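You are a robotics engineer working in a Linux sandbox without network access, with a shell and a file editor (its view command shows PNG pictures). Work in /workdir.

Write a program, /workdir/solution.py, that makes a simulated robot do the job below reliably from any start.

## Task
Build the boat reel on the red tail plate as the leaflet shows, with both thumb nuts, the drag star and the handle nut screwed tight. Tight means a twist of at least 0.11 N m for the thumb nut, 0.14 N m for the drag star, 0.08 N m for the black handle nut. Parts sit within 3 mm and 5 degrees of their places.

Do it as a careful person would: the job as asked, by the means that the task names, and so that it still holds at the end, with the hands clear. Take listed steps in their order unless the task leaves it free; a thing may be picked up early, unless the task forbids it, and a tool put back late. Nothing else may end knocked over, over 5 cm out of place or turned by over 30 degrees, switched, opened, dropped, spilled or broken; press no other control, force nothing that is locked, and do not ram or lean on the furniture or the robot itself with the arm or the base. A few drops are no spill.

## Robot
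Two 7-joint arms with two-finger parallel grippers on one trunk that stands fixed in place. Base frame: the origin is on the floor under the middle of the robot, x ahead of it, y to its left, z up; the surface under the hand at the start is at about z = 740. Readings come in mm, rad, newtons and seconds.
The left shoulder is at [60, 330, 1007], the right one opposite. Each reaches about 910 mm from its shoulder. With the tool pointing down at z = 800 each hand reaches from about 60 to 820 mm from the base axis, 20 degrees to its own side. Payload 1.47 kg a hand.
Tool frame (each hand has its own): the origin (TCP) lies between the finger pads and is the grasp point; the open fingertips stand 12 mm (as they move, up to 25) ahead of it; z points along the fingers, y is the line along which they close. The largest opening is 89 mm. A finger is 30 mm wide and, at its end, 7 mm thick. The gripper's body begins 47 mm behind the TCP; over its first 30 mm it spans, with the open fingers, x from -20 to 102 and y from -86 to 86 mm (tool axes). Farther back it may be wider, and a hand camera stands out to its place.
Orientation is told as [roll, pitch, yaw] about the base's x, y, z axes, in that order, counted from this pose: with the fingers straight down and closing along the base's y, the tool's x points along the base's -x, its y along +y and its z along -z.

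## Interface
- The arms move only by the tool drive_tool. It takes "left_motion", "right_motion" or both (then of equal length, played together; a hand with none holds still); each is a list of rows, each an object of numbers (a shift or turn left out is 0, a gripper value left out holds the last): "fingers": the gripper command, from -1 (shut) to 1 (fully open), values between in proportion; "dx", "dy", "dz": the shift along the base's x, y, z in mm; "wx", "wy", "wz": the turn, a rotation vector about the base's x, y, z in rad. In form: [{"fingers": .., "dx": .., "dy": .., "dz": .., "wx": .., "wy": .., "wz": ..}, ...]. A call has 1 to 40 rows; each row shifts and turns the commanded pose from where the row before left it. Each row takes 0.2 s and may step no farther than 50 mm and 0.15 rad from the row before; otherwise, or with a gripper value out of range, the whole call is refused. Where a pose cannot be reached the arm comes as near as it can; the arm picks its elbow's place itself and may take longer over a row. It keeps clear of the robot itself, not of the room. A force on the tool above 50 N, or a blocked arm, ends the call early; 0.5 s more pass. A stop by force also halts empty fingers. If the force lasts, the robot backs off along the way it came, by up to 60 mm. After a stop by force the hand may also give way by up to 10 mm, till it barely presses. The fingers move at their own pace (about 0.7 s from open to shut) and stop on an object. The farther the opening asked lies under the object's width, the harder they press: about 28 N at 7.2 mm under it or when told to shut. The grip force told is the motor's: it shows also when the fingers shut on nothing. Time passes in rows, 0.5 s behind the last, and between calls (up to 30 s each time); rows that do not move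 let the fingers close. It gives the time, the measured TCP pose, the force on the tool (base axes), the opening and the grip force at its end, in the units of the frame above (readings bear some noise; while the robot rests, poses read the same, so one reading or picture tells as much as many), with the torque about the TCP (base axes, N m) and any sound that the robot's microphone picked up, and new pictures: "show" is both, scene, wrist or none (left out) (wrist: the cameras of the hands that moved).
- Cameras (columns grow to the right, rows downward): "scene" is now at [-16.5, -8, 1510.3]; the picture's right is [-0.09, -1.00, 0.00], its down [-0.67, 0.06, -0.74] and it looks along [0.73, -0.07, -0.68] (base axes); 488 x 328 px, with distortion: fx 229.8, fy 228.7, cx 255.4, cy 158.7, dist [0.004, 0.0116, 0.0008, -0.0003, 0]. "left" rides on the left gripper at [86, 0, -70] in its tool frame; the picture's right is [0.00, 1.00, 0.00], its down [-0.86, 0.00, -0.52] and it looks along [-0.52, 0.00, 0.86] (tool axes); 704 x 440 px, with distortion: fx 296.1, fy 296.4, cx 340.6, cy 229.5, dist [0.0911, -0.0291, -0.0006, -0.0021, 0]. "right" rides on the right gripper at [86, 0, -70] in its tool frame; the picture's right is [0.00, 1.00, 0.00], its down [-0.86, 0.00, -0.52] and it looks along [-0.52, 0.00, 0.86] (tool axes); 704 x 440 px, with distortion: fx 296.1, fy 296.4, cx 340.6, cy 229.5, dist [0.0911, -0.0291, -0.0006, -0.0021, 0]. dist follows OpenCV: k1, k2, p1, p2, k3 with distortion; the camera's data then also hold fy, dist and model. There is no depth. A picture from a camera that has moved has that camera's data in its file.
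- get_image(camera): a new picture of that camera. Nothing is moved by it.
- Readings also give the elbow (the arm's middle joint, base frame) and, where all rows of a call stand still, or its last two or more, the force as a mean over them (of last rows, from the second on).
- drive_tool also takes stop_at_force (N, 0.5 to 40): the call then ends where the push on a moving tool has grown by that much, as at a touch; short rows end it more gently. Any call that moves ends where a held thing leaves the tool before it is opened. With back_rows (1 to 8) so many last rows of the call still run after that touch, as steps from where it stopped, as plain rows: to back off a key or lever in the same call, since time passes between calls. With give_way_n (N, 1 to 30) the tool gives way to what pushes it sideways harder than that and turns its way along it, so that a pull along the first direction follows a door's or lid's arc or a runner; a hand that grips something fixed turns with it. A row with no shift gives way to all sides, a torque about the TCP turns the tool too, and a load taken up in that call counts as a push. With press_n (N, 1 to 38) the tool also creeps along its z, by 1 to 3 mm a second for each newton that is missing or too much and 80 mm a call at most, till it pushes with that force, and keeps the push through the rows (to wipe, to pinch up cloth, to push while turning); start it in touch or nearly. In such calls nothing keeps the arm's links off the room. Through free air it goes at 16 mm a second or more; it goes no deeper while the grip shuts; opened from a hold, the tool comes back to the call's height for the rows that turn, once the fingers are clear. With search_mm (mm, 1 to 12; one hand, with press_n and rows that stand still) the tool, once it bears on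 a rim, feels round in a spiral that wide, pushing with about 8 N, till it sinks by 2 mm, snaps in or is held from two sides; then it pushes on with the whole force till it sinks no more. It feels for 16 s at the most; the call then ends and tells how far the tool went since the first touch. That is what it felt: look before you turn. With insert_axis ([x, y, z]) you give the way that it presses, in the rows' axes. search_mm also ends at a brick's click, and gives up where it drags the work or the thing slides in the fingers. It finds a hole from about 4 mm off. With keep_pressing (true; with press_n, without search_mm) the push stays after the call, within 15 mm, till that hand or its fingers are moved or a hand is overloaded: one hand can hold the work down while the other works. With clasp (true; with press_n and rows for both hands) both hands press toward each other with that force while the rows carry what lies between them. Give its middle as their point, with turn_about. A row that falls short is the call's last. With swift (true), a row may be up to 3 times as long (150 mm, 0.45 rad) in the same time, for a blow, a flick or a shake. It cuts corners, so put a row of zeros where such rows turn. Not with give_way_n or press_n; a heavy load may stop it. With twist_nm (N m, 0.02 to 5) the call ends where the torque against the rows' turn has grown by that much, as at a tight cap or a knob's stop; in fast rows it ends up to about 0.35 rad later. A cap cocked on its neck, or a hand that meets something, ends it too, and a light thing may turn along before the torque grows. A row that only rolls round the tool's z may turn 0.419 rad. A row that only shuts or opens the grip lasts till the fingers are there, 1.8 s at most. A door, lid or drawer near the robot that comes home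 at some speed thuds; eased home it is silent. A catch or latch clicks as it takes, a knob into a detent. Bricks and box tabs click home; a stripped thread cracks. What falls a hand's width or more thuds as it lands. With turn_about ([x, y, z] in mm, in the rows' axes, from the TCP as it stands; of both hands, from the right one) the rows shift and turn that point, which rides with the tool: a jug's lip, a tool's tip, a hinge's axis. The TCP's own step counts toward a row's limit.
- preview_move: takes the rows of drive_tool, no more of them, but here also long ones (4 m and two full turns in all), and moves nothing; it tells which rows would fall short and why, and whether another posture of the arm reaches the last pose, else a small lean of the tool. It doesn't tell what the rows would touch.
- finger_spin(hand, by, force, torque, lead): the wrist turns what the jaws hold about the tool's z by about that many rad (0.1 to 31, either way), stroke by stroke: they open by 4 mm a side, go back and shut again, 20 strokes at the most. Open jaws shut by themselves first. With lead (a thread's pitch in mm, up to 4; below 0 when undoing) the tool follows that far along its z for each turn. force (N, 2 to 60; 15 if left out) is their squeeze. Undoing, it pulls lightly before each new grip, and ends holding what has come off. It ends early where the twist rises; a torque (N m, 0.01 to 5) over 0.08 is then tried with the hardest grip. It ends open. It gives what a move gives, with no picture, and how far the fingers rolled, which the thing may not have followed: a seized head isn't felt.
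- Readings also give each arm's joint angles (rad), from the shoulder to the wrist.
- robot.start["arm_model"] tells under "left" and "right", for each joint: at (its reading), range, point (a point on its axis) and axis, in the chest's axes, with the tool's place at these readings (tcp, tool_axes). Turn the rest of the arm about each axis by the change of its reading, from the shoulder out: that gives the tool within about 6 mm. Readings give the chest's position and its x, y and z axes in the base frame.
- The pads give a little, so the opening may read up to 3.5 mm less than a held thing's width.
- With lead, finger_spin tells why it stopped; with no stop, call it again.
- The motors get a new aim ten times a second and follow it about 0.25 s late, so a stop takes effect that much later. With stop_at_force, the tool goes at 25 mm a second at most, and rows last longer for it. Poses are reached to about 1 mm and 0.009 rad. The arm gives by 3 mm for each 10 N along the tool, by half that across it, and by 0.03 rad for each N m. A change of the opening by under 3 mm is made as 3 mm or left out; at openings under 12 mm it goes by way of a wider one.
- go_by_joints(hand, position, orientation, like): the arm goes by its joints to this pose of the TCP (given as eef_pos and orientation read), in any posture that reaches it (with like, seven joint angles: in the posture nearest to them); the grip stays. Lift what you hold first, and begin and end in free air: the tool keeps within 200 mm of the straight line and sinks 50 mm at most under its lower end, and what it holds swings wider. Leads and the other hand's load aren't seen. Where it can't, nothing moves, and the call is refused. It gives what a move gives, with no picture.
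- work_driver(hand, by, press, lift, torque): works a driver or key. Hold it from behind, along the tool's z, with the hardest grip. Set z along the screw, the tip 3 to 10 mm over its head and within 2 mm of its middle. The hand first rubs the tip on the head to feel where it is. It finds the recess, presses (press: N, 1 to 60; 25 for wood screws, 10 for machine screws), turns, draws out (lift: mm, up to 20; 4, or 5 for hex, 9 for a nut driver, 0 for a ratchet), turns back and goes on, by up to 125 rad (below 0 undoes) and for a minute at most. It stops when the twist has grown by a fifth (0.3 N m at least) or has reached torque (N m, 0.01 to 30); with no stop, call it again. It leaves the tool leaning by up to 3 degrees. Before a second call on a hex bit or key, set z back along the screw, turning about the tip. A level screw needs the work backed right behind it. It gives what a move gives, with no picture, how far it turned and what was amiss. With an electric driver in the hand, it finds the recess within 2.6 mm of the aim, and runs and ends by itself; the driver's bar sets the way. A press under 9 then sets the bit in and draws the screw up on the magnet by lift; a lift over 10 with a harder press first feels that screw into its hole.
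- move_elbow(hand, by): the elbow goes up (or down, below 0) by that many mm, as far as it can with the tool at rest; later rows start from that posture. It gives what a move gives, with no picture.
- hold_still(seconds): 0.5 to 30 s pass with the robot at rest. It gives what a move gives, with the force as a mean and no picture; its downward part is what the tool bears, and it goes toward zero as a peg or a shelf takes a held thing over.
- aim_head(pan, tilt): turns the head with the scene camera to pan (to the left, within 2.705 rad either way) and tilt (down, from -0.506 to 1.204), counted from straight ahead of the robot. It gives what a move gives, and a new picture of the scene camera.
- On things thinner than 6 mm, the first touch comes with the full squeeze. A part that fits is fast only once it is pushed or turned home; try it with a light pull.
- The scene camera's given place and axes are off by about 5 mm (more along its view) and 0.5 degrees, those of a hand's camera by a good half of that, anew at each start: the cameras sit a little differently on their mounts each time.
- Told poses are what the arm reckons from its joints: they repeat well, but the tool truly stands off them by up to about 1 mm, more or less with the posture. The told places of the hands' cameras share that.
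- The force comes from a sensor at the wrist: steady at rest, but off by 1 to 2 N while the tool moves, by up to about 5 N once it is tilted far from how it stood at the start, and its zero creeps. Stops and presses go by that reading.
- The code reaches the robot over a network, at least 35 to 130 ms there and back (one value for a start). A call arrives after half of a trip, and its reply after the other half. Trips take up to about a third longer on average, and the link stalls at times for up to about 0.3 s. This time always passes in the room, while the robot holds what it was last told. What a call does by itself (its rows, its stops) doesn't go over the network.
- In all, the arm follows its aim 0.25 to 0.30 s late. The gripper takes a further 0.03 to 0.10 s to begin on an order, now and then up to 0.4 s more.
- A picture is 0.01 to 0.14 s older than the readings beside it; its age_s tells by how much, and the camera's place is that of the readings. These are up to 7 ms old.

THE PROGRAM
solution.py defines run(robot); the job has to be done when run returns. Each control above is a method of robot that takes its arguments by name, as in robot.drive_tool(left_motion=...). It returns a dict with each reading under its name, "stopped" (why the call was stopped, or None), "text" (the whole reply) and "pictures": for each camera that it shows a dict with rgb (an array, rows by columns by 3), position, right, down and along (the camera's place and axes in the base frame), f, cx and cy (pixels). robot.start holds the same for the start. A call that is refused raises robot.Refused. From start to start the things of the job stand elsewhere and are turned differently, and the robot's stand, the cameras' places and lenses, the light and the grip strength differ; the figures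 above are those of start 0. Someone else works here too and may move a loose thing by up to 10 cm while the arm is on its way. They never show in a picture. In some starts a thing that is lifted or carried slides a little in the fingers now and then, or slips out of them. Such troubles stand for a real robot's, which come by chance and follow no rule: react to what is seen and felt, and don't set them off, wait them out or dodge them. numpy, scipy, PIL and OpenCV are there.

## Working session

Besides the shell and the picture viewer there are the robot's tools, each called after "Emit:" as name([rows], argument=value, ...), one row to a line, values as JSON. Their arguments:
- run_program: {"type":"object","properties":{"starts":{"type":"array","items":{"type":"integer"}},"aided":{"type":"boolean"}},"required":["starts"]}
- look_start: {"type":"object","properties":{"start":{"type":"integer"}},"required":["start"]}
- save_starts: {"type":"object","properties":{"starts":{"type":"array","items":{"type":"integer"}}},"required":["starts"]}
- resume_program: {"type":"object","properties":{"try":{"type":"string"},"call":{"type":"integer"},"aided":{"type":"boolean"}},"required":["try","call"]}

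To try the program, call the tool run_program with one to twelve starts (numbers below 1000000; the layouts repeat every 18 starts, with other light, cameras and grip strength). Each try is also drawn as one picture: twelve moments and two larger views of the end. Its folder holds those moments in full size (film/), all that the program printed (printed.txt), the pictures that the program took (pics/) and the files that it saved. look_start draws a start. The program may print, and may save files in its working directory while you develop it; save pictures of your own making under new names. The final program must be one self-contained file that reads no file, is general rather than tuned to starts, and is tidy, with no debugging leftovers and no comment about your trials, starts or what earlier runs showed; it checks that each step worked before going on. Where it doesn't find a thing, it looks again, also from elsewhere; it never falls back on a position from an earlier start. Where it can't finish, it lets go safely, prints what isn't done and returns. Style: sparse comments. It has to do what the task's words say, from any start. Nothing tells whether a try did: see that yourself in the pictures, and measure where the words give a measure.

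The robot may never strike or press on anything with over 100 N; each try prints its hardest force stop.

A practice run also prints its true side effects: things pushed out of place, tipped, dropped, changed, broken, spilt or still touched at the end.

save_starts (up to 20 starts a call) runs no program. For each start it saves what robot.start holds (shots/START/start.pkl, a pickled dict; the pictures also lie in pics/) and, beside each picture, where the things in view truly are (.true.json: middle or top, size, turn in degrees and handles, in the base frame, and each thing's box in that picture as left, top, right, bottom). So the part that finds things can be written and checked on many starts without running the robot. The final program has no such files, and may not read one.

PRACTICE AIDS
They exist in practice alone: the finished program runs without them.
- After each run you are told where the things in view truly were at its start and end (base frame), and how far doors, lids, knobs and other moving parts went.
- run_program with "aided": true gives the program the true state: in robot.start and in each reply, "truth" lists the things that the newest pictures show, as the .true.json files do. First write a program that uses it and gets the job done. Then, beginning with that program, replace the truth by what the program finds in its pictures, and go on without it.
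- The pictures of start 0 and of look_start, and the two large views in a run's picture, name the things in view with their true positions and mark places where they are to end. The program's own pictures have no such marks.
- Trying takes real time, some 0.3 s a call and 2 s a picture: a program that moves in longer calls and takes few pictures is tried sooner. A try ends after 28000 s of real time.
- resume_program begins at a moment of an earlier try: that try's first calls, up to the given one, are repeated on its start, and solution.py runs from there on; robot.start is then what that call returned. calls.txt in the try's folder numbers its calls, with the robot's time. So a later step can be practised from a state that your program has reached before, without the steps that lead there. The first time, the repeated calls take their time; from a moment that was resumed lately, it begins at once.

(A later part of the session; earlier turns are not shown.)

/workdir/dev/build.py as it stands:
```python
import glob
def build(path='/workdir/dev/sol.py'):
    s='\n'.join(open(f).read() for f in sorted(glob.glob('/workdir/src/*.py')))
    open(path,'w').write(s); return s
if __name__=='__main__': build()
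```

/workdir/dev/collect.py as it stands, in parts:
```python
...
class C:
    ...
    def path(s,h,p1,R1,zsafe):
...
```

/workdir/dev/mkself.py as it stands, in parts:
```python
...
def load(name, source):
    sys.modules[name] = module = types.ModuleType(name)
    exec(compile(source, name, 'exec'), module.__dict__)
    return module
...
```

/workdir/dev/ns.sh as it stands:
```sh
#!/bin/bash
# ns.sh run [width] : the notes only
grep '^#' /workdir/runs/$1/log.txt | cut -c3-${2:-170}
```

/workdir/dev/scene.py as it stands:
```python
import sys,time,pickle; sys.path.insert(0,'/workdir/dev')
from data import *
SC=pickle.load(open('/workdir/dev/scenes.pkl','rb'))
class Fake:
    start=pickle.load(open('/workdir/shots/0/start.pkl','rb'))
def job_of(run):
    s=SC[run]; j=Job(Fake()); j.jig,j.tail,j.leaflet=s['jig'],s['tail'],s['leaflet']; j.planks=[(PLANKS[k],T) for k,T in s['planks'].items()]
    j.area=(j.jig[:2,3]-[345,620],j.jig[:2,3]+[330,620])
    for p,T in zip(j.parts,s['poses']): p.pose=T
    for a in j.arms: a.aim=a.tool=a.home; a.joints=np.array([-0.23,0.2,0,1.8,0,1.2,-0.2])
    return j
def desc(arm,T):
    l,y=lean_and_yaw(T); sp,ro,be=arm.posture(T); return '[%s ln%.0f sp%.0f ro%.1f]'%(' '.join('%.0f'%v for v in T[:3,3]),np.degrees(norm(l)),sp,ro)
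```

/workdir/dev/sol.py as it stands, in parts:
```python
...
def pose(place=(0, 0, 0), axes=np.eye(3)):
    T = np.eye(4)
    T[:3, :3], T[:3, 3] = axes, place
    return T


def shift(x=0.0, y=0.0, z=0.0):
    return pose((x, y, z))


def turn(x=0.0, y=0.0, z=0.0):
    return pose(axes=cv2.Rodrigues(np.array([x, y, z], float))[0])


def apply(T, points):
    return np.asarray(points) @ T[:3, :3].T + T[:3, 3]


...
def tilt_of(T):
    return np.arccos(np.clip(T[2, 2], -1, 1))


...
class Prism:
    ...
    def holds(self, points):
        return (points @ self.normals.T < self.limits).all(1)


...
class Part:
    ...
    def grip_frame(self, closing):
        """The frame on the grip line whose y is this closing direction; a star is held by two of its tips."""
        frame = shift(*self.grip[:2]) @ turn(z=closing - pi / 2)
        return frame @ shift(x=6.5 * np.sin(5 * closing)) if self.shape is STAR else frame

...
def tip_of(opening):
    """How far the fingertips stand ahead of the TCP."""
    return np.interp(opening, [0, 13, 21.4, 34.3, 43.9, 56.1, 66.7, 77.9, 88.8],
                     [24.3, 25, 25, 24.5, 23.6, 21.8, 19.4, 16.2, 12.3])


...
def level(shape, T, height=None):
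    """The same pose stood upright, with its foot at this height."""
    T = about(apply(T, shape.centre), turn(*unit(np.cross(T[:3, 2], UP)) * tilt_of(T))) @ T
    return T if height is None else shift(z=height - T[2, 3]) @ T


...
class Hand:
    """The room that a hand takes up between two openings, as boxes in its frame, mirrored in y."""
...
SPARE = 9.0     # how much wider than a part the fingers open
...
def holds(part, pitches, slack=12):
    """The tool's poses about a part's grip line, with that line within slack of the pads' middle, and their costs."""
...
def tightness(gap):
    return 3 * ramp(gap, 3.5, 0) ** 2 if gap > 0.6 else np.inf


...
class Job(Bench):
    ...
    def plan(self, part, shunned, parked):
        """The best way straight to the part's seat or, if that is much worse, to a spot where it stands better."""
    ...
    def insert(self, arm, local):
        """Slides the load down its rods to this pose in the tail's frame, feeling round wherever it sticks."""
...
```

```bash
cd /workdir; cat /tmp/dry.py; cat dev/phys.py; cat runs/021_start28/solution.py | tail -80
```

```text
# dry run of screw() on a kinematic fake robot
import sys; sys.path.insert(0,'/workdir/dev')
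from scene import *
import sol
class Kin:
    start=Fake.start; Refused=ValueError
    def __init__(s): s.T={}; s.w={'left':89,'right':89}; s.turned=0; s.seat=0; s.k=0; s.slip=1; s.t=0; s.n=0
    def reply(s,stopped=None,show='none'):
        r=dict(s.start); r['stopped']=stopped; r['pictures']={h:s.start['pictures'][h] for h in s.moved} if show=='wrist' else {}
        for h,T in s.T.items():
            a=next(a for a in s.job.arms if a.name==h)
            r[h+'_eef_pos']=T[:3,3]; r[h+'_orientation']=Rotation.from_matrix((T@DOWN)[:3,:3]).as_euler('xyz'); r[h+'_gripper_width']=s.w[h]; r[h+'_joint angles']=[0,0,0,0,0,1,a.side*a.posture(T)[1]]; r[h+'_wrist_torque']=[0,0,min(s.slip,max(0.02,(s.turned-s.seat)*s.k))*(s.w[h]<=s.width)]
        return r
    def drive_tool(s,show,**k):
        s.moved=[h for h in s.T if h+'_motion' in k]; s.n+=1; s.t+=0.6
        for h in s.moved:
            assert 1<=len(k[h+'_motion'])<=40
            for row in k[h+'_motion']:
                d=np.array([row[c] for c in('dx','dy','dz')]); w=np.array([row[c] for c in('wx','wy','wz')]); m=3 if k.get('swift') else 1; s.t+=0.2
                assert norm(d)<=50*m and norm(w)<=0.15*m,(d,w,k.keys())
                if 'fingers' in row: s.w[h]=max(44.4*(row['fingers']+1),s.width); s.t+=0.5
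                T=s.T[h]; s.T[h]=pose(T[:3,3]+d,(turn(*w)@T)[:3,:3])
                if s.k and s.w[h]<=s.width and s.job.arms[h=='right'].held is None:
                    s.turned-=w[2]
                    if 'twist_nm' in k and (s.turned-s.seat)*s.k>k['twist_nm']: s.turned+=w[2]; return s.reply('twist',show)
        return s.reply(None,show)
    def go_by_joints(s,hand,**k): s.T[hand]=next(a for a in s.job.arms if a.name==hand).home; return s.reply()
for run in ('007_start1','007_start9'):
    j=job_of(run); K=j.robot=Kin(); K.job=j; K.T={a.name:a.home for a in j.arms}
    j.refit_reel=lambda *a:None; j.refit_grip=lambda *a:None; j.find=lambda p:None; j.height_on_rod=lambda p,h:(setattr(p,'pose',j.tail@p.seat),0)[1]
    sol.refine=lambda s,T,*a,**k:T; sol.edge_fit=lambda *a:(1,99)
    if '9' in run: j.parts[3].pose=shift(719,38,740); j.parts[-1].pose=shift(578,-330,740)
    sd=j.set_down
    def set_down(arm,goal):
        p=arm.held; sd(arm,goal); p.pose=level(p.shape,goal,TABLE) if tilt_of(goal)<0.6 else goal
    j.set_down=set_down
    ps=sol.plan_strokes
    def pl(*a,ps=ps):
        r=ps(*a); print('   strokes',r[0].name,(a[1]@r[1])[:3,3].round(1),np.degrees(r[2]-r[3]).round()); return r
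    if '1' in run[-1]: sol.plan_strokes=pl
    b=j.bites; j.bites=lambda a,w,o:b(a,w,True)
    for p in j.parts:
        K.width=p.width; t=K.t; c=time.time(); n=K.n
        if p.thread: K.turned=1.6; K.seat=2*pi*(6.95 if 'handle' in p.name else 5.92); K.k,K.slip={'t':(0.32,0.15),'d':(0.55,9),'h':(9,0.2)}[p.name[0]]
        j.fit(p); print(p.name,'robot %.0f s, %d calls, cpu %.0f'%(K.t-t,K.n-n,time.time()-c), '%.3f'%((K.turned-K.seat)*K.k) if p.thread else '')
    Y=[0.6,0.2,0]
    def cy(c): y=Y.pop(0); c.pose=j.tail@c.seat@turn(z=y); K.turned=K.seat; print('crank',y); return y
    j.crank_yaw=cy; j.square_crank(); print(Y)
    j.finish()
import numpy as np, cv2
from collect import rot,rz,ori,split,wrist,campose,R0,Rot
from rec import Rec
class P:
    def __init__(s,robot,n0=0):
        s.robot=Rec(robot,n0); s.r=robot.start; s.aim={h:s.pose(h) for h in('left','right')}; s.T={}
    def pose(s,h): return np.array(s.r[h+'_eef_pos']), Rot.from_euler('xyz',s.r[h+'_orientation']).as_matrix()@R0
    def drive(s,h,poses,w=None,**kw):
        p0,Ra=s.aim[h]; rows=[]
        for p,R in poses:
            rows.append(dict(zip(['dx','dy','dz','wx','wy','wz'],map(float,[*(p-p0),*Rot.from_matrix(R@Ra.T).as_rotvec()])))); p0,Ra=p,R
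        if w is not None: rows[0]['fingers']=float(np.clip(w/44.4-1,-1,1))
        s.r=r=s.robot.drive_tool(**{h+'_motion':rows},**kw); p,R=s.pose(h)
        if r['stopped'] or 'press_n' in kw: s.aim[h]=(p,R)
        elif kw.get('swift'):
            w=Rot.from_matrix(R@Ra.T).as_rotvec(); k=1 if np.linalg.norm(p-p0)>1 or np.linalg.norm(w)>0.007 else 0.3
            s.aim[h]=(p0+k*(p-p0),rot(k*w)@Ra)
        else: s.aim[h]=(p0,Ra)
        return r
    def travel(s,h,p1,R1,zsafe=0,w=None,step=50,**kw):
        p1=np.array(p1,float); p0,Ra=s.aim[h]; t0,y0=split(Ra); t1,y1=split(R1)
        j=s.r[h+'_joint angles'][6]; psi=np.pi+(j if h=='left' else -j)
        m=wrist(h,p0,Ra)[1]; m+=2*np.pi*round((psi-m)/2/np.pi)
        dy=y1-y0; dy+=2*np.pi*round((wrist(h,p1,R1)[1]-m-dy)/2/np.pi)
        a=p0.copy(); b=p1.copy(); a[2]=max(a[2],zsafe); b[2]=max(b[2],zsafe); P=[]
        def seg(pa,pb,ta,tb,ya,yb):
            n=int(np.ceil(max(np.linalg.norm(pb-pa)/step,(np.linalg.norm(tb-ta)+abs(yb-ya))/0.3,1e-3)))
            for u in np.arange(1,n+1)/n: P.append((pa+(pb-pa)*u,rot(ta+(tb-ta)*u)@rz(ya+(yb-ya)*u)@R0))
        if a[2]>p0[2]: seg(p0,a,t0,t0,y0,y0); P.append(P[-1])
        seg(a,b,t0,t1,y0,y0+dy)
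        if b[2]>p1[2]: P.append(P[-1]); seg(b,p1,t1,t1,y1,y1)
        r=s.drive(h,P+P[-1:],w,swift=True,**kw)
        if not r['stopped'] and np.linalg.norm(s.aim[h][0]-p1)>0.5: r=s.drive(h,[(p1,R1)]*2,swift=True,**kw)
        return r
    def dz(s,h,z,step=10,w=None,xy=None,**kw):
        p,R=s.aim[h]; q=np.array([*(p[:2] if xy is None else xy),z]); n=int(np.ceil(np.linalg.norm(q-p)/step+1e-6))
        return s.drive(h,[(p+(q-p)*u/n,R) for u in range(1,n+1)],w,**kw)
    def grip(s,h,w,**kw): return s.drive(h,[s.aim[h]],w,**kw)
    def find(s,name,near):
        c=[t for t in s.r['truth'] if name in t['name']]
        return min(c,key=lambda t:np.linalg.norm(np.array(t['centre'][:2])-near)) if c else None
    def park(s,h): s.travel(h,*campose([380,420 if h=='left' else -420,1040],np.pi,-0.3),900,w=89)
def tip(w): return np.interp(w,[0,13,21.4,34.3,43.9,56.1,66.7,77.9,88.8],[24.3,25,25,24.5,23.6,21.8,19.4,16.2,12.3])
J=np.array([590,-50.])
def pick(s,h,name,near,off,zg,width,gyaw,sym):
    s.robot.tag=name.replace(' ','_')
    for k in range(5):
        s.travel(h,[*near,880],ori(np.pi,0),935,w=89,show='wrist'); t=s.find(name,near)
        y=np.radians(t['yaw']+90) if not sym else 0; c=np.array(t['centre'][:2])+(rz(y)@[*off,0])[:2]; zb=t['foot_top_z'][0]
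        R=ori(gyaw+y,0); z=zb+zg+tip(width)
        s.travel(h,[*c,t['foot_top_z'][1]+45],R,0,w=min(89,width+16),show='wrist')
        s.dz(h,z,stop_at_force=6); s.grip(h,0); dzz=s.pose(h)[0][2]-zb
        if not s.dz(h,z+25,5,show='wrist')['stopped']: return dzz
        s.grip(h,width+16); near=t['centre'][:2]
def put(s,h,name,near,off,zg,width,target,ztop,zrel,gyaw,sym,err=(0,0),release=True):
    dzz=pick(s,h,name,near,off,zg,width,gyaw,sym)
    R=ori(gyaw,0); xy=J+target+err
    s.travel(h,[*xy,ztop+dzz+6],R,max(ztop,842)+dzz+30,show='wrist'); s.robot.note('TRUE',s.find(name,J))
    r=s.dz(h,ztop+dzz-(8 if release else 3),1.5,stop_at_force=5)
    if not release: return dzz
    if r['stopped']: r=s.dz(h,ztop+dzz-8,1,stop_at_force=8)
    if r['stopped']: s.drive(h,[s.aim[h]]*2,press_n=8,search_mm=4,show='wrist')
    for k in range(2):
        if s.pose(h)[0][2]>zrel+dzz+2: r=s.dz(h,zrel+dzz,4,stop_at_force=6)
    s.grip(h,width+8,show='wrist'); s.dz(h,935,20,show='wrist'); s.robot.note('TRUE',s.find(name,J+target))
def run(robot):
    s=P(robot); pi=np.pi
    s.park('left'); s.park('right')
    put(s,'left','spool',[443,51],(0,0),34,58,(0,0),828,766,pi+np.radians(-59),1)
    put(s,'left','foot',[622,140],(0,-3.1),34,46.6,(0,35),817,766,pi/2,0)
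    put(s,'left','pillar',[473,296],(0,0),30,12,(-39,0),842,780,pi,1)
    put(s,'left','pillar',[498,349],(0,0),30,12,(39,0),842,780,pi,1,err=(1.5,0))
    put(s,'left','bridge',[656,270],(0,-22),12,7.5,(0,-22),842,810,pi/2,0)
    put(s,'left','pinion',[429,125],(0,0),2,13.4,(0,0),828,813,pi/2,1)
    put(s,'left','main gear',[666,404],(0,0),1.5,32,(0,-22),879,813,pi/2,1)
    s.park('left')
    put(s,'right','washer',[542,-190],(0,0),-2,27,(0,-22),879,825,-pi/2,1)
    put(s,'right','spacer',[693,-330],(0,0),8,13,(0,-22),879,824,-pi/2,1)
    put(s,'right','cover',[635,-199],(0,-22),23,24,(0,-22),879,813,-pi/2,0)
    dzz=put(s,'right','thumb nut',[560,-346],(0,0),2,18,(-39,0),842,0,pi,1,release=False)
    s.robot.note('dzz',dzz)
    s.robot.get_image(camera='right')
def turn(s,h,c,a,step,lead=0,w=None,pre=(),**kw):
    p,R=s.aim[h]; n=int(np.ceil(abs(a)/step-1e-6)); c=np.array([*c,0])
    return s.drive(h,list(pre)+[(c+rz(-a*u/n)@(p-c)-[0,0,lead*a*u/n/6.283],rz(-a*u/n)@R) for u in range(1,n+1)],w,**kw)
def look(s,h,name,near):
    r=s.robot.get_image(camera=h); s.r={**s.r,'truth':r['truth']}; s.robot.note('TRUE',s.find(name,near))
def curve(s,h,c,n,step):
    out=[]
    for k in range(n):
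        r=turn(s,h,c,step,0.1); out.append('%.3f:%.2f'%(r[h+'_orientation'][2],r[h+'_wrist_torque'][2]))
        if 'sound' in r['text'] or 'crack' in r['text']: out.append('SOUND')
    print(*out)
def strokes(s,h,name,c,width,a,lead,n,tw=0.06):
    for k in range(n):
        r=turn(s,h,c,a,0.3,lead,twist_nm=tw,swift=True); look(s,h,name,c)
        if r['stopped']: return
        s.grip(h,width+9); turn(s,h,c,-a,0.4,swift=True); s.grip(h,0)
def stair(s,h,name,c,width,tws,a=0.6,step=0.04):
    p0,Ra=s.aim[h]
    for tw in tws:
        s.grip(h,0); y0=s.r[h+'_orientation'][2]; r=turn(s,h,c,a,step,twist_nm=tw,show='wrist'); t=s.find(name,c); tp=s.find('tail',c)
        print('tw',tw,'turned %.3f'%((y0-r[h+'_orientation'][2])%6.283),'stop' if r['stopped'] else '-','M',r[h+'_wrist_torque'][2],'nut',t and (t['yaw'],t['centre']),'tail',tp and tp['yaw'],[l for l in r['text'].split('\n') if 'sound' in l or 'crack' in l])
        s.grip(h,width+9); s.travel(h,p0,Ra)
def strokes2(s,h,name,c,width,a,lead,n,tw,gap=10):
    p,R=s.aim[h]; z=p[2]; R=ori(split(R)[1],0); out=[]
    for k in range(n):
        r=turn(s,h,c,a,0.3,lead,twist_nm=tw,show='wrist' if k%3==0 else 'none',swift=True); t=s.find(name,c) if k%3==0 else None
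        out.append((t and (t['yaw'],t['foot_top_z'][0]),r[h+'_eef_pos'][2],r[h+'_wrist_force'][2]))
        if r['stopped']: break
        z-=lead*a/6.283; s.grip(h,width+gap); p1,R1=s.aim[h]
        s.drive(h,[(np.array([*c,z]),rz(a*(u/8-1))@R) for u in range(1,9)]+[(np.array([*c,z]),R)],swift=True); s.grip(h,0)
    print(name,out)
import sys,os; sys.path.insert(0,'/workdir/dev')
from phys import *
def run(robot):
    n=int(os.getcwd().split('start')[-1].split('/')[0]); s=P(robot); pi=np.pi; h='right'; out=open('exp.txt','w')
    s.park('left'); s.park('right')
    if n==10:
        put(s,'left','spool',[443,51],(0,0),34,58,(0,0),828,766,pi+np.radians(-59),1)
        put(s,'left','foot',[622,140],(0,-3.1),34,46.6,(0,35),817,766,pi/2,0)
        put(s,'left','pillar',[473,296],(0,0),30,12,(-39,0),842,780,pi,1)
        put(s,'left','pillar',[498,349],(0,0),30,12,(39,0),842,780,pi,1,err=(1.5,0))
        put(s,'left','bridge',[656,270],(0,-22),12,7.5,(0,-22),842,810,pi/2,0)
        put(s,'left','pinion',[429,125],(0,0),2,13.4,(0,0),828,813,pi/2,1)
        put(s,'left','main gear',[666,404],(0,0),1.5,32,(0,-22),879,813,pi/2,1)
        s.park('left')
        put(s,'right','washer',[542,-190],(0,0),-2,27,(0,-22),879,825,-pi/2,1)
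        put(s,'right','spacer',[693,-330],(0,0),8,13,(0,-22),879,824,-pi/2,1)
        put(s,'right','cover',[635,-199],(0,-22),23,24,(0,-22),879,813,-pi/2,0)
    dzz=put(s,'right','thumb nut',[560,-346],(0,0),2,18,(-39,0),842,0,pi,1,release=False)
    c=J+[-39,0]
    s.dz(h,858,1,stop_at_force=4,show='wrist'); c=s.pose(h)[0][:2]
    st=dict(cum=0,last=s.find('thumb nut',c)['yaw'])
    def show(tag):
        t=s.find('thumb nut',c); st['cum']+=(t['yaw']-st['last']+180)%360-180; st['last']=t['yaw']; r=s.r
        x=[l for l in r['text'].split('\n') if l and not l.startswith(('t:','left_','right_','chest','head','left joints','right joints'))]
        print(tag,'h%.1f'%(np.degrees(r[h+'_orientation'][2])%360),'z%.1f'%r[h+'_eef_pos'][2],'n%d'%st['cum'],t['foot_top_z'],'M%.2f'%r[h+'_wrist_torque'][2],'F',r[h+'_wrist_force'],'w%.1f g%.0f'%(r[h+'_gripper_width'],r[h+'_gripper_force']),[a[:40] for a in x] or '',file=out,flush=True)
    z=[s.pose(h)[0][2]]
    def back(yaw):
        s.grip(h,27); s.travel(h,[*c,z[0]],ori(yaw,0)); s.grip(h,0); show('regrip')
    show('start')
    for k in range(30):
        r=turn(s,h,c,1.8,0.28,0.75,twist_nm=0.07,swift=True); show('run'); z[0]-=0.75*1.8/6.283
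        if r['stopped']: break
        back(pi+0.2)
    back(pi-1.5)
    for k in range(12): turn(s,h,c,-0.14,0.05); show('A ccw')
    back(pi+0.2)
    for k in range(18): turn(s,h,c,0.1,0.05); show('B cw')
    back(pi+0.2)
    for k in range(18): turn(s,h,c,0.1,0.05); show('B cw')
    back(pi+0.2)
    for k in range(3):
        turn(s,h,c,1.8,0.14); show('C plain'); back(pi+0.2 if k<2 else pi-1.5)
    for k in range(8): turn(s,h,c,-0.03,0.05); show('D ccw')
    for k in range(15): turn(s,h,c,-0.1,0.05); show('D ccw')
    back(pi-1.5)
    for k in range(8): turn(s,h,c,-0.2,0.05); show('D ccw')
    s.grip(h,28)
```

```bash
cd /workdir; head -30 alltrue.txt | cut -c1-200; wc alltrue.txt; cat dev/scene.py; grep -h -E '^# +[a-z ]+ \[' runs/022_start*/log.txt | grep -v ' t0 ' | head -60
```

```text
== start 0 [397.3, 236.9, 1070.2] [444.2, -129.0, 999.2] [0.1, -0.0, 1007.1] [-0.093, 0.742]
    black drag washer  [642, -90, 760] [27, 27, 3] yaw -90.0 tilt 0 [759.0, 762.0] 
    black handle nut   [668, -327, 760] [18, 18, 16] yaw 148.0 tilt 0 [752.0, 767.0] 
    brass main gear    [582, 319, 744] [32, 32, 8] yaw 66.0 tilt 0 [740.0, 748.0] 
    brass spacer       [756, -202, 762] [24, 24, 21] yaw 32.0 tilt 0 [752.0, 773.0] 
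    bridge plate       [756, 370, 794] [94, 94, 69] yaw -90.0 tilt 0 [760.0, 829.0] 
    crank handle       [745, -295, 769] [18, 97, 34] yaw -90.0 tilt 0 [752.0, 786.0] 
    drag star          [546, -1, 744] [52, 54, 9] yaw 81.0 tilt 0 [740.0, 749.0] 
    drive board        [710, -195, 751] [270, 200, 23] yaw -90.0 tilt 0 [740.0, 763.0] 
    frame pillar       [782, 122, 762] [12, 12, 44] yaw -158.0 tilt 0 [740.0, 784.0] 
    frame pillar       [847, 340, 762] [12, 12, 44] yaw -47.0 tilt 0 [740.0, 784.0] 
    red side cover     [754, -117, 767] [94, 94, 30] yaw -90.0 tilt 0 [752.0, 782.0] 
    reel foot          [648, 147, 752] [17, 76, 44] yaw -90.0 tilt 112 [734.0, 769.0] 
    steel pinion       [640, 487, 746] [13, 13, 12] yaw -13.0 tilt 0 [740.0, 752.0] 
    thumb nut          [576, -126, 745] [18, 18, 10] yaw 38.0 tilt 0 [740.0, 750.0] 
    thumb nut          [721, -374, 745] [18, 18, 10] yaw -134.0 tilt 0 [740.0, 750.0] 
    yellow spool       [559, 186, 761] [58, 58, 42] yaw 78.0 tilt 0 [740.0, 782.0] 
== start 1 [433.4, 162.9, 1072.7] [356.4, -162.4, 1094.4] [-0.0, 0.1, 1007.0] [-0.042, 0.916]
    black drag washer  [534, -194, 760] [27, 27, 3] yaw -88.0 tilt 0 [759.0, 762.0] 
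    black handle nut   [496, -362, 748] [18, 18, 16] yaw -117.0 tilt 0 [740.0, 755.0] 
    brass main gear    [554, 70, 756] [32, 32, 8] yaw 119.0 tilt 0 [752.0, 760.0] 
    brass spacer       [653, -484, 750] [24, 24, 21] yaw -43.0 tilt 0 [740.0, 761.0] 
    bridge plate       [656, 270, 794] [94, 94, 69] yaw -90.0 tilt 0 [760.0, 829.0] 
    crank handle       [643, -396, 769] [18, 97, 34] yaw -88.0 tilt 0 [752.0, 786.0] 
    drag star          [567, -324, 756] [52, 54, 9] yaw -38.0 tilt 0 [752.0, 761.0] 
    frame board        [610, 195, 758] [270, 200, 36] yaw -90.0 tilt 0 [740.0, 776.0] 
    frame pillar       [477, 183, 762] [12, 12, 44] yaw -27.0 tilt 0 [740.0, 784.0] 
    frame pillar       [701, 132, 774] [12, 12, 44] yaw 155.0 tilt 0 [752.0, 796.0] 
    red side cover     [647, -218, 767] [94, 94, 30] yaw -88.0 tilt 0 [752.0, 782.0] 
    reel foot          [478, 256, 748] [17, 76, 44] yaw 177.0 tilt 90 [740.0, 757.0] 
  305  4342 26145 alltrue.txt
import sys,time,pickle; sys.path.insert(0,'/workdir/dev')
from data import *
SC=pickle.load(open('/workdir/dev/scenes.pkl','rb'))
class Fake:
    start=pickle.load(open('/workdir/shots/0/start.pkl','rb'))
def job_of(run):
    s=SC[run]; j=Job(Fake()); j.jig,j.tail,j.leaflet=s['jig'],s['tail'],s['leaflet']; j.planks=[(PLANKS[k],T) for k,T in s['planks'].items()]
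    j.area=(j.jig[:2,3]-[345,620],j.jig[:2,3]+[330,620])
    for p,T in zip(j.parts,s['poses']): p.pose=T
    for a in j.arms: a.aim=a.tool=a.home; a.joints=np.array([-0.23,0.2,0,1.8,0,1.2,-0.2])
    return j
def desc(arm,T):
    l,y=lean_and_yaw(T); sp,ro,be=arm.posture(T); return '[%s ln%.0f sp%.0f ro%.1f]'%(' '.join('%.0f'%v for v in T[:3,3]),np.degrees(norm(l)),sp,ro)
#    foot [646.8 147.6 751.0] t64 y-4
#    foot [477.7 256.2 747.5] t89 y90
#    drag washer [535.0 -193.5 761.3] t4 y57
#    foot [750.9 206.2 760.9] t89 y-89
#    bridge plate [705.2 321.1 795.7] t1 y-0
#    drag washer [598.7 -122.7 761.3] t3 y129
#    drag star [557.3 -270.6 752.2] t17 y52
#    pillar [705.3 132.4 772.8] t6 y85
#    spacer [729.1 -97.1 753.5] t29 y-29
#    foot [552.8 286.4 759.3] t89 y-174
#    spacer [546.4 -275.6 753.4] t32 y49
#    thumb nut [743.2 -385.9 748.6] t90 y-177
#    spool [487.5 334.9 768.4] t15 y133
#    drag washer [541.7 -189.3 761.1] t3 y15
#    spacer [599.9 -445.0 756.6] t32 y88
#    thumb nut [429.5 -191.3 747.5] t8 y144
#    bridge plate [686.9 230.9 794.7] t1 y5
#    drag washer [594.5 -229.7 760.9] t3 y-1
#    handle nut [549.7 -458.8 749.0] t88 y91
#    thumb nut [723.3 -439.4 751.0] t74 y-178
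#    handle nut [577.7 -329.8 749.9] t168 y-7
#    drag washer [542.1 -191.0 759.6] t2 y-176
#    spacer [482.1 -323.5 749.7] t99 y83
#    main gear [685.9 67.2 752.9] t42 y42
```

```bash
cd /workdir; grep -v 'tilt 0 ' alltrue.txt | cut -c1-110; python3 -c "
import pickle;print(pickle.load(open('dev/scenes.pkl','rb')).keys())"; ls runs/022_start68 | head -30; for s in 54 55 56 57 58 59 61 63 71; do echo == $s; dev/ns.sh 022_start$s | grep -E 'PARK|False|NONE|FAILED|REACH' | cut -c1-150 | head -14; done
```

```text
== start 0 [397.3, 236.9, 1070.2] [444.2, -129.0, 999.2] [0.1, -0.0, 1007.1] [-0.093, 0.742]
    reel foot          [648, 147, 752] [17, 76, 44] yaw -90.0 tilt 112 [734.0, 769.0] 
== start 1 [433.4, 162.9, 1072.7] [356.4, -162.4, 1094.4] [-0.0, 0.1, 1007.0] [-0.042, 0.916]
    reel foot          [478, 256, 748] [17, 76, 44] yaw 177.0 tilt 90 [740.0, 757.0] 
== start 2 [429.3, 173.4, 1010.9] [445.7, -124.5, 1031.3] [0.2, 0.1, 1007.1] [-0.084, 0.885]
    drag star          [554, -274, 750] [52, 54, 9] yaw -164.0 tilt 18 [736.0, 764.0] 
    reel foot          [751, 205, 760] [17, 76, 44] yaw 1.0 tilt 90 [752.0, 769.0] 
== start 3 [429.5, 172.0, 1057.4] [344.3, -612.2, 1097.8] [0.2, -0.2, 1007.0] [-0.136, 0.878]
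    brass spacer       [729, -95, 755] [24, 24, 21] yaw -156.0 tilt 33 [737.0, 773.0] 
== start 4 [426.6, 179.6, 1079.3] [416.7, -201.4, 1030.9] [0.0, -0.1, 1006.9] [-0.063, 0.869]
    brass spacer       [545, -275, 755] [24, 24, 21] yaw 151.0 tilt 31 [738.0, 772.0] 
    reel foot          [553, 287, 759] [17, 76, 44] yaw -180.0 tilt 89 [739.0, 778.0] 
    thumb nut          [741, -385, 749] [18, 18, 10] yaw -180.0 tilt 90 [736.0, 761.0] 
== start 5 [375.1, 110.8, 1081.6] [453.8, -210.8, 1000.4] [-0.1, -0.1, 1007.0] [-0.091, 0.888]
    brass spacer       [599, -444, 755] [24, 24, 21] yaw 98.0 tilt 33 [739.0, 772.0] 
    yellow spool       [489, 335, 768] [58, 58, 42] yaw -134.0 tilt 15 [737.0, 799.0] 
== start 6 [552.1, 343.9, 997.2] [367.7, -135.1, 1094.3] [0.1, -0.1, 1007.0] [0.094, 0.836]
== start 7 [364.7, 142.6, 1094.9] [481.5, -217.7, 1001.2] [-0.1, -0.1, 1007.0] [-0.19, 0.899]
    black handle nut   [549, -459, 749] [18, 18, 16] yaw -95.0 tilt 90 [738.0, 760.0] 
== start 8 [407.4, 345.6, 1078.6] [454.5, -86.8, 1020.6] [0.1, 0.1, 1007.1] [0.131, 0.88]
    red side cover     [752, -183, 761] [94, 94, 30] yaw -91.0 tilt 8 [740.0, 783.0] 
== start 9 [373.9, 117.6, 1081.2] [400.7, -230.5, 1091.3] [0.0, -0.0, 1006.9] [-0.133, 0.679]
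    black handle nut   [578, -330, 748] [18, 18, 16] yaw -170.0 tilt 164 [737.0, 759.0] 
    thumb nut          [724, -439, 749] [18, 18, 10] yaw -175.0 tilt 90 [738.0, 759.0] 
== start 10 [428.5, 175.0, 1010.7] [542.7, -264.0, 1002.3] [0.1, 0.0, 1007.1] [-0.012, 0.89]
== start 11 [461.2, 194.2, 993.6] [415.9, -203.2, 1090.8] [-0.1, -0.0, 1006.9] [-0.255, 0.792]
    drag star          [496, -304, 750] [52, 54, 9] yaw 96.0 tilt 17 [737.0, 763.0] 
== start 12 [434.5, 159.1, 1041.5] [414.3, -205.9, 1082.8] [-0.1, -0.1, 1007.0] [-0.188, 0.888]
== start 13 [440.0, 143.1, 1016.4] [420.8, -190.8, 1020.8] [-0.0, -0.1, 1007.0] [-0.042, 0.869]
    reel foot          [490, 35, 748] [17, 76, 44] yaw -78.0 tilt 90 [740.0, 757.0] 
== start 14 [469.3, 250.8, 993.6] [439.0, -146.2, 1049.0] [-0.1, -0.1, 1007.1] [-0.07, 0.878]
    brass spacer       [483, -322, 749] [24, 24, 21] yaw -93.0 tilt 105 [733.0, 766.0] 
== start 15 [368.5, 132.9, 1074.4] [424.2, -184.8, 1007.5] [0.0, -0.0, 1006.9] [-0.066, 0.902]
    red side cover     [559, -303, 761] [94, 94, 30] yaw -8.0 tilt 8 [738.0, 785.0] 
== start 16 [368.2, 280.0, 1102.7] [497.6, 2.0, 1065.3] [0.1, 0.1, 1007.0] [0.236, 0.885]
    drag star          [718, -183, 754] [52, 54, 9] yaw -132.0 tilt 23 [735.0, 772.0] 
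== start 17 [423.9, 185.2, 1016.7] [377.5, -103.3, 1070.7] [0.1, -0.1, 1007.2] [-0.126, 0.895]
    brass main gear    [686, 67, 754] [32, 32, 8] yaw 131.0 tilt 44 [736.0, 772.0] 
    red side cover     [681, -179, 765] [94, 94, 30] yaw 93.0 tilt 13 [736.0, 795.0] 
dict_keys(['007_start1', '007_start2', '007_start4', '007_start5', '007_start7', '007_start8', '007_start9', '007_start14', '007_start17', '006_start13'])
calls.txt
ck103.pkl
ck117.pkl
ck131.pkl
ck147.pkl
ck25.pkl
ck39.pkl
ck62.pkl
ck76.pkl
ck90.pkl
film
film.png
log.pkl
log.txt
pics
printed.txt
solution.py
== 54
PLAN 3s foot left PARK c4.3 [649 163 775 ln57 sp553 ro-2.1] [432 -12 786 ln12 sp484 ro-0.0] goal z740 t0 tipz 23.0
BITES True w1.0 False
CAUGHT False h6.6
BITES False w-0.7 False
BITES True w-0.6 False
BITES True w0.6 False
== 55
CAUGHT False h7.2
BITES True w-0.6 False
BITES True w-0.3 False
CAUGHT False h8.0
BITES True w-0.1 False
== 56
PLAN 1s foot left PARK c13.4 [738 206 784 ln13 sp562 ro0.3] [470 12 771 ln12 sp433 ro-1.6] goal z752 t90 tipz 30.5
BITES True w-0.4 False
CAUGHT False h6.9
BITES False w-0.3 False
CAUGHT False h6.8
BITES False w-0.4 False
CAUGHT False h4.5
BITES False w-0.3 False
CAUGHT False h7.4
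BITES False w-0.1 False
BITES True w-0.2 False
REACH []
BITES True w0.4 False
== 57
INSERT False h79.3
PICK False
BITES True w-0.2 False
BITES True w0.1 False
BITES True w0.3 False
== 58
PLAN 4s foot right PARK c6.7 [549 280 780 ln59 sp587 ro2.1] [439 28 769 ln30 sp572 ro-0.3] goal z741 t0 tipz 8.0
PLAN 2s thumb nut right PARK c16.0 [737 -398 771 ln11 sp560 ro-1.4] [460 6 771 ln0 sp447 ro-0.2] goal z749 t90 tipz -7.0
PLAN 4s thumb nut left PARK c5.1 [456 8 770 ln13 sp458 ro1.0] [437 -3 769 ln48 sp395 ro2.2] goal z745 t30 tipz 10.0
CAUGHT False h4.9
BITES True w-1.0 False
BITES True w-0.4 False
BITES True w-0.2 False
SCREWED False [640.9 -23.5 876.4] t0 y-113
GO FAILED [702 -168 812 ln16 sp544 ro0.1] 0.27 0.69 0.03 1.54 -0.31 0.74 -0.03
INSPECT 4s handle nut False None
GO FAILED [763 -196 818 ln18 sp576 ro-0.8] 0.17 0.81 -0.02 1.36 0.26 0.69 0.73
PLAN 8s handle nut right PARK c7.8 [777 -222 778 ln60 sp611 ro1.9] [451 9 775 ln40 sp582 ro0.5] goal z747 t20 tipz 12.0
GO FAILED [451 8 800 ln40 sp582 ro0.5] -0.31 0.68 0.56 1.69 0.31 0.66 -1.50
INSPECT 2s handle nut False [840.7 -207.1 747.4] t0 y167
== 59
CAUGHT False h6.4
BITES True w-0.1 False
CAUGHT False h5.0
BITES True w-0.2 False
SCREWED False [551.1 -49.3 839.1] t0 y-150
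== 61
BITES True w-0.2 False
CAUGHT False h7.3
BITES False w0.1 False
CAUGHT False h7.5
BITES False w0.3 False
CAUGHT False h7.1
BITES False w0.2 False
CAUGHT False h7.1
BITES False w0.1 False
BITES True w0.6 False
PLAN 1s handle nut right PARK c13.1 [550 -456 771 ln9 sp455 ro-0.0] [449 -1 771 ln6 sp460 ro0.1] goal z749 t90 tipz 11.0
PLAN 4s handle nut left PARK c5.8 [438 -3 771 ln17 sp428 ro-1.3] [450 16 769 ln52 sp385 ro-2.3] goal z745 t20 tipz 10.0
BITES True w0.6 False
== 63
GO FAILED [690 -46 866 ln10 sp635 ro-0.8] -0.11 0.09 -0.16 1.90 0.01 1.15 -0.27
INSERT False h135.2
GO FAILED [791 -107 820 ln25 sp593 ro0.3] -1.03 0.11 0.81 1.91 -0.09 1.15 -0.19
PICK False
GO FAILED [703 -417 810 ln6 sp600 ro0.3] -0.19 0.08 -0.08 1.91 0.01 1.15 -0.27
PLAN 2s thumb nut right PARK c7.0 [723 -454 771 ln12 sp589 ro-1.1] [440 4 773 ln48 sp411 ro-2.2] goal z744 t30 tipz 15.0
BITES True w0.1 False
CAUGHT False h7.5
BITES False w0.0 False
CAUGHT False h6.8
BITES False w0.1 False
CAUGHT False h7.7
BITES False w0.0 False
CAUGHT False h7.6
== 71
CAUGHT False h8.5
BITES False w-0.8 False
CAUGHT False h7.4
BITES False w-0.7 False
BITES True w-0.5 False
BITES True w0.1 False
CAUGHT False h9.5
BITES True w-0.4 False
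```

```bash
cd /workdir; python3 dev/build.py; cat > /tmp/sp.py <<'E'
import sys; sys.path.insert(0,'/workdir/dev')
from scene import *
import sol
j=job_of('007_start14')
p=j.parts[8]
for q in j.parts[:8]: q.pose=j.tail@q.seat; j.built.append(q)
print(p.pose.round(2), p.settles, p.shape.centre)
def show(P):
    print(P and (P.arm.name,P.parks,'c%.1f'%P.cost,desc(P.arm,P.start@P.grasp),desc(P.arm,P.goal@P.grasp),'goal z%.0f t%.0f'%(P.goal[2,3],np.degrees(tilt_of(P.goal))),'tip',apply(P.grasp,(0,0,tip_of(p.width))).round(1)))
for settles in (p.settles,30):
    p.settles=settles
    t=time.time(); show(j.plan(p,[],0)); print(time.time()-t)
    T=p.pose.copy()
    for yaw in range(0,360,45):
        c=apply(T,p.shape.centre)
        p.pose=shift(435,0,c[2])@turn(z=np.radians(yaw))@shift(*-c)@T
        show(j.plan(p,[],1))
    p.pose=T
E
python3 /tmp/sp.py
```

```text
[[  -0.08    0.22   -0.97  491.15]
 [   0.69    0.71    0.11 -321.65]
 [   0.72   -0.66   -0.21  750.81]
 [   0.      0.      0.      1.  ]] 20.439709928546527 [ 0.   0.  10.5]
('left', False, 'c7.7', '[460 -319 767 ln62 sp606 ro1.8]', '[574 -88 852 ln40 sp593 ro-1.3]', 'goal z825 t0', 'tip', array([ 4.2, -4.2,  8. ]))
0.3880884647369385
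('left', True, 'c14.0', '[423 0 768 ln2 sp420 ro0.7]', '[430 5 774 ln12 sp470 ro-0.1]', 'goal z752 t90', 'tip', array([-2.1,  2.1, 23. ]))
('right', True, 'c14.0', '[426 -8 768 ln2 sp411 ro0.0]', '[430 -5 774 ln12 sp470 ro0.1]', 'goal z752 t90', 'tip', array([-2.1,  2.1, 23. ]))
('right', True, 'c14.0', '[435 -12 768 ln2 sp422 ro0.8]', '[430 -5 774 ln12 sp470 ro0.1]', 'goal z752 t90', 'tip', array([-2.1,  2.1, 23. ]))
('left', True, 'c14.6', '[443 -9 768 ln2 sp438 ro-0.2]', '[432 -7 774 ln12 sp413 ro-1.5]', 'goal z752 t90', 'tip', array([-2.1,  2.1, 23. ]))
('left', True, 'c14.6', '[447 -0 768 ln2 sp428 ro0.6]', '[432 -7 774 ln12 sp413 ro-1.5]', 'goal z752 t90', 'tip', array([-2.1,  2.1, 23. ]))
('right', True, 'c14.6', '[444 8 768 ln2 sp437 ro-0.1]', '[432 7 774 ln12 sp413 ro1.5]', 'goal z752 t90', 'tip', array([-2.1,  2.1, 23. ]))
('right', True, 'c14.6', '[435 12 768 ln2 sp426 ro0.7]', '[432 7 774 ln12 sp413 ro1.5]', 'goal z752 t90', 'tip', array([-2.1,  2.1, 23. ]))
('left', True, 'c14.4', '[428 7 771 ln6 sp438 ro-0.1]', '[432 3 776 ln18 sp499 ro-0.0]', 'goal z752 t90', 'tip', array([-0., -0., 23.]))
('left', False, 'c7.7', '[460 -319 767 ln62 sp606 ro1.8]', '[574 -88 852 ln40 sp593 ro-1.3]', 'goal z825 t0', 'tip', array([ 4.2, -4.2,  8. ]))
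0.25700807571411133
('left', True, 'c14.0', '[423 0 768 ln2 sp420 ro0.7]', '[430 5 774 ln12 sp470 ro-0.1]', 'goal z752 t90', 'tip', array([-2.1,  2.1, 23. ]))
('right', True, 'c14.0', '[426 -8 768 ln2 sp411 ro0.0]', '[430 -5 774 ln12 sp470 ro0.1]', 'goal z752 t90', 'tip', array([-2.1,  2.1, 23. ]))
('right', True, 'c14.0', '[435 -12 768 ln2 sp422 ro0.8]', '[430 -5 774 ln12 sp470 ro0.1]', 'goal z752 t90', 'tip', array([-2.1,  2.1, 23. ]))
('left', True, 'c14.6', '[443 -9 768 ln2 sp438 ro-0.2]', '[432 -7 774 ln12 sp413 ro-1.5]', 'goal z752 t90', 'tip', array([-2.1,  2.1, 23. ]))
('left', True, 'c14.6', '[447 -0 768 ln2 sp428 ro0.6]', '[432 -7 774 ln12 sp413 ro-1.5]', 'goal z752 t90', 'tip', array([-2.1,  2.1, 23. ]))
('right', True, 'c14.6', '[444 8 768 ln2 sp437 ro-0.1]', '[432 7 774 ln12 sp413 ro1.5]', 'goal z752 t90', 'tip', array([-2.1,  2.1, 23. ]))
('right', True, 'c14.6', '[435 12 768 ln2 sp426 ro0.7]', '[432 7 774 ln12 sp413 ro1.5]', 'goal z752 t90', 'tip', array([-2.1,  2.1, 23. ]))
('left', True, 'c14.4', '[428 7 771 ln6 sp438 ro-0.1]', '[432 3 776 ln18 sp499 ro-0.0]', 'goal z752 t90', 'tip', array([-0., -0., 23.]))
```

```bash
cd /workdir; cat > /tmp/sp2.py <<'E'
import sys; sys.path.insert(0,'/workdir/dev')
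from scene import *
import sol
j=job_of('007_start14')
p=j.parts[8]
for q in j.parts[:8]: q.pose=j.tail@q.seat; j.built.append(q)
T=level(p.shape,turn(y=np.radians(104.5)),740)
print(T.round(2))
hand=Hand(p.width,p.width+SPARE+3)
local,costs,pitch=holds(p,np.radians(np.arange(-180,180,6)))
res={}
for closing in (pi/2,-pi/2):
  fr=p.grip_frame(closing)
  for L,c,pt in zip(local,costs,pitch):
    g=fr@L; W=T@g
    if W[2,2]>-0.3: continue
    if apply(W,hand.corners)[:,2].min()<740.6: continue
    own=apply(inv(g),p.shape.cloud)
    gap=hand.gap(own[(abs(own[:,1])>p.width/2+1.2)|(own[:,2]<-30)].T)
    c2=c+tightness(gap)
    key=(round(closing,1),round(np.degrees(pt)))
    if c2<res.get(key,(99,))[0]: res[key]=(round(c2,1),round(np.degrees(np.arccos(-W[2,2]))),round(float(gap),1),round(apply(W,hand.corners)[:,2].min()-740,1))
for k in sorted(res): print(k,res[k])
E
python3 /tmp/sp2.py; grep -n "def level" -A14 src/*.py
```

```text
[[  1.     0.     0.    10.17]
 [  0.     1.     0.     0.  ]
 [  0.     0.     1.   740.  ]
 [  0.     0.     0.     1.  ]]
(-1.6, -42) (np.float64(1.6), 42, 8.5, np.float64(1.3))
(-1.6, -36) (np.float64(0.4), 36, 2.2, np.float64(4.2))
(-1.6, -30) (np.float64(0.1), 30, 3.6, np.float64(5.5))
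(-1.6, -24) (np.float64(-0.0), 24, 3.3, np.float64(4.4))
(-1.6, -18) (np.float64(-0.1), 18, 3.2, np.float64(3.4))
(-1.6, -12) (np.float64(-0.2), 12, 3.6, np.float64(4.9))
(-1.6, -6) (np.float64(-0.2), 6, 5.1, np.float64(6.4))
(-1.6, 0) (np.float64(-0.3), 0, 3.5, np.float64(5.5))
(-1.6, 6) (np.float64(-0.2), 6, 5.1, np.float64(6.4))
(-1.6, 12) (np.float64(-0.2), 12, 4.2, np.float64(4.9))
(-1.6, 18) (np.float64(-0.1), 18, 3.2, np.float64(3.4))
(-1.6, 24) (np.float64(-0.0), 24, 3.3, np.float64(4.4))
(-1.6, 30) (np.float64(0.1), 30, 3.6, np.float64(5.5))
(-1.6, 36) (np.float64(0.2), 36, 2.6, np.float64(4.2))
(-1.6, 42) (np.float64(0.3), 42, 3.5, np.float64(5.5))
(-1.6, 48) (np.float64(0.4), 48, 2.4, np.float64(4.4))
(-1.6, 54) (np.float64(0.4), 54, 4.0, np.float64(5.9))
(-1.6, 60) (np.float64(0.2), 60, 3.0, np.float64(5.0))
(-1.6, 66) (np.float64(0.4), 66, 2.7, np.float64(4.3))
(-1.6, 72) (np.float64(2.3), 72, 9.2, np.float64(1.5))
(1.6, -42) (np.float64(1.6), 42, 8.5, np.float64(1.3))
(1.6, -36) (np.float64(0.2), 36, 2.6, np.float64(4.2))
(1.6, -30) (np.float64(0.1), 30, 3.6, np.float64(5.5))
(1.6, -24) (np.float64(-0.0), 24, 3.3, np.float64(4.4))
(1.6, -18) (np.float64(-0.1), 18, 3.2, np.float64(3.4))
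(1.6, -12) (np.float64(-0.2), 12, 3.6, np.float64(4.9))
(1.6, -6) (np.float64(-0.2), 6, 5.1, np.float64(6.4))
(1.6, 0) (np.float64(-0.3), 0, 3.5, np.float64(5.5))
(1.6, 6) (np.float64(-0.2), 6, 5.1, np.float64(6.4))
(1.6, 12) (np.float64(-0.2), 12, 4.2, np.float64(4.9))
(1.6, 18) (np.float64(-0.1), 18, 3.2, np.float64(3.4))
(1.6, 24) (np.float64(-0.0), 24, 3.3, np.float64(4.4))
(1.6, 30) (np.float64(0.1), 30, 3.6, np.float64(5.5))
(1.6, 36) (np.float64(0.4), 36, 2.5, np.float64(4.2))
(1.6, 42) (np.float64(0.3), 42, 3.5, np.float64(5.5))
(1.6, 48) (np.float64(0.4), 48, 2.4, np.float64(4.4))
(1.6, 54) (np.float64(0.4), 54, 4.1, np.float64(5.9))
(1.6, 60) (np.float64(0.2), 60, 3.0, np.float64(5.0))
(1.6, 66) (np.float64(0.4), 66, 2.3, np.float64(4.3))
(1.6, 72) (np.float64(2.3), 72, 9.2, np.float64(1.5))
src/d_finding.py:135:def level(shape, T, height=None):
src/d_finding.py-136-    """The same pose stood upright, with its foot at this height."""
src/d_finding.py-137-    T = about(apply(T, shape.centre), turn(*unit(np.cross(T[:3, 2], UP)) * tilt_of(T))) @ T
src/d_finding.py-138-    return T if height is None else shift(z=height - T[2, 3]) @ T
src/d_finding.py-139-
src/d_finding.py-140-
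src/d_finding.py-141-def find_fixture(shape, colour, sight, rng, side=0):
src/d_finding.py-142-    """The pose of a large thing that stands on the table, from the largest patches of its colour."""
src/d_finding.py-143-    places = [guesses(view, pixels, 500, rng) for area, view, pixels in sight.blobs(colour) if area > 1500]
src/d_finding.py-144-    places = [p for p in places if side * (p[:, 1].mean() - np.mean(sight.area, 0)[1]) >= 0][:3]
src/d_finding.py-145-    if not places:
src/d_finding.py-146-        return None
src/d_finding.py-147-    places = np.concatenate(places) + rng.normal(size=(500 * len(places), 3)) * shape.radius / 5
src/d_finding.py-148-    shown = sight.of(np.median(places, 0), shape.radius / 2, 8)
src/d_finding.py-149-    for T in search(shape, shown, places, 0, rng)[:1]:
```

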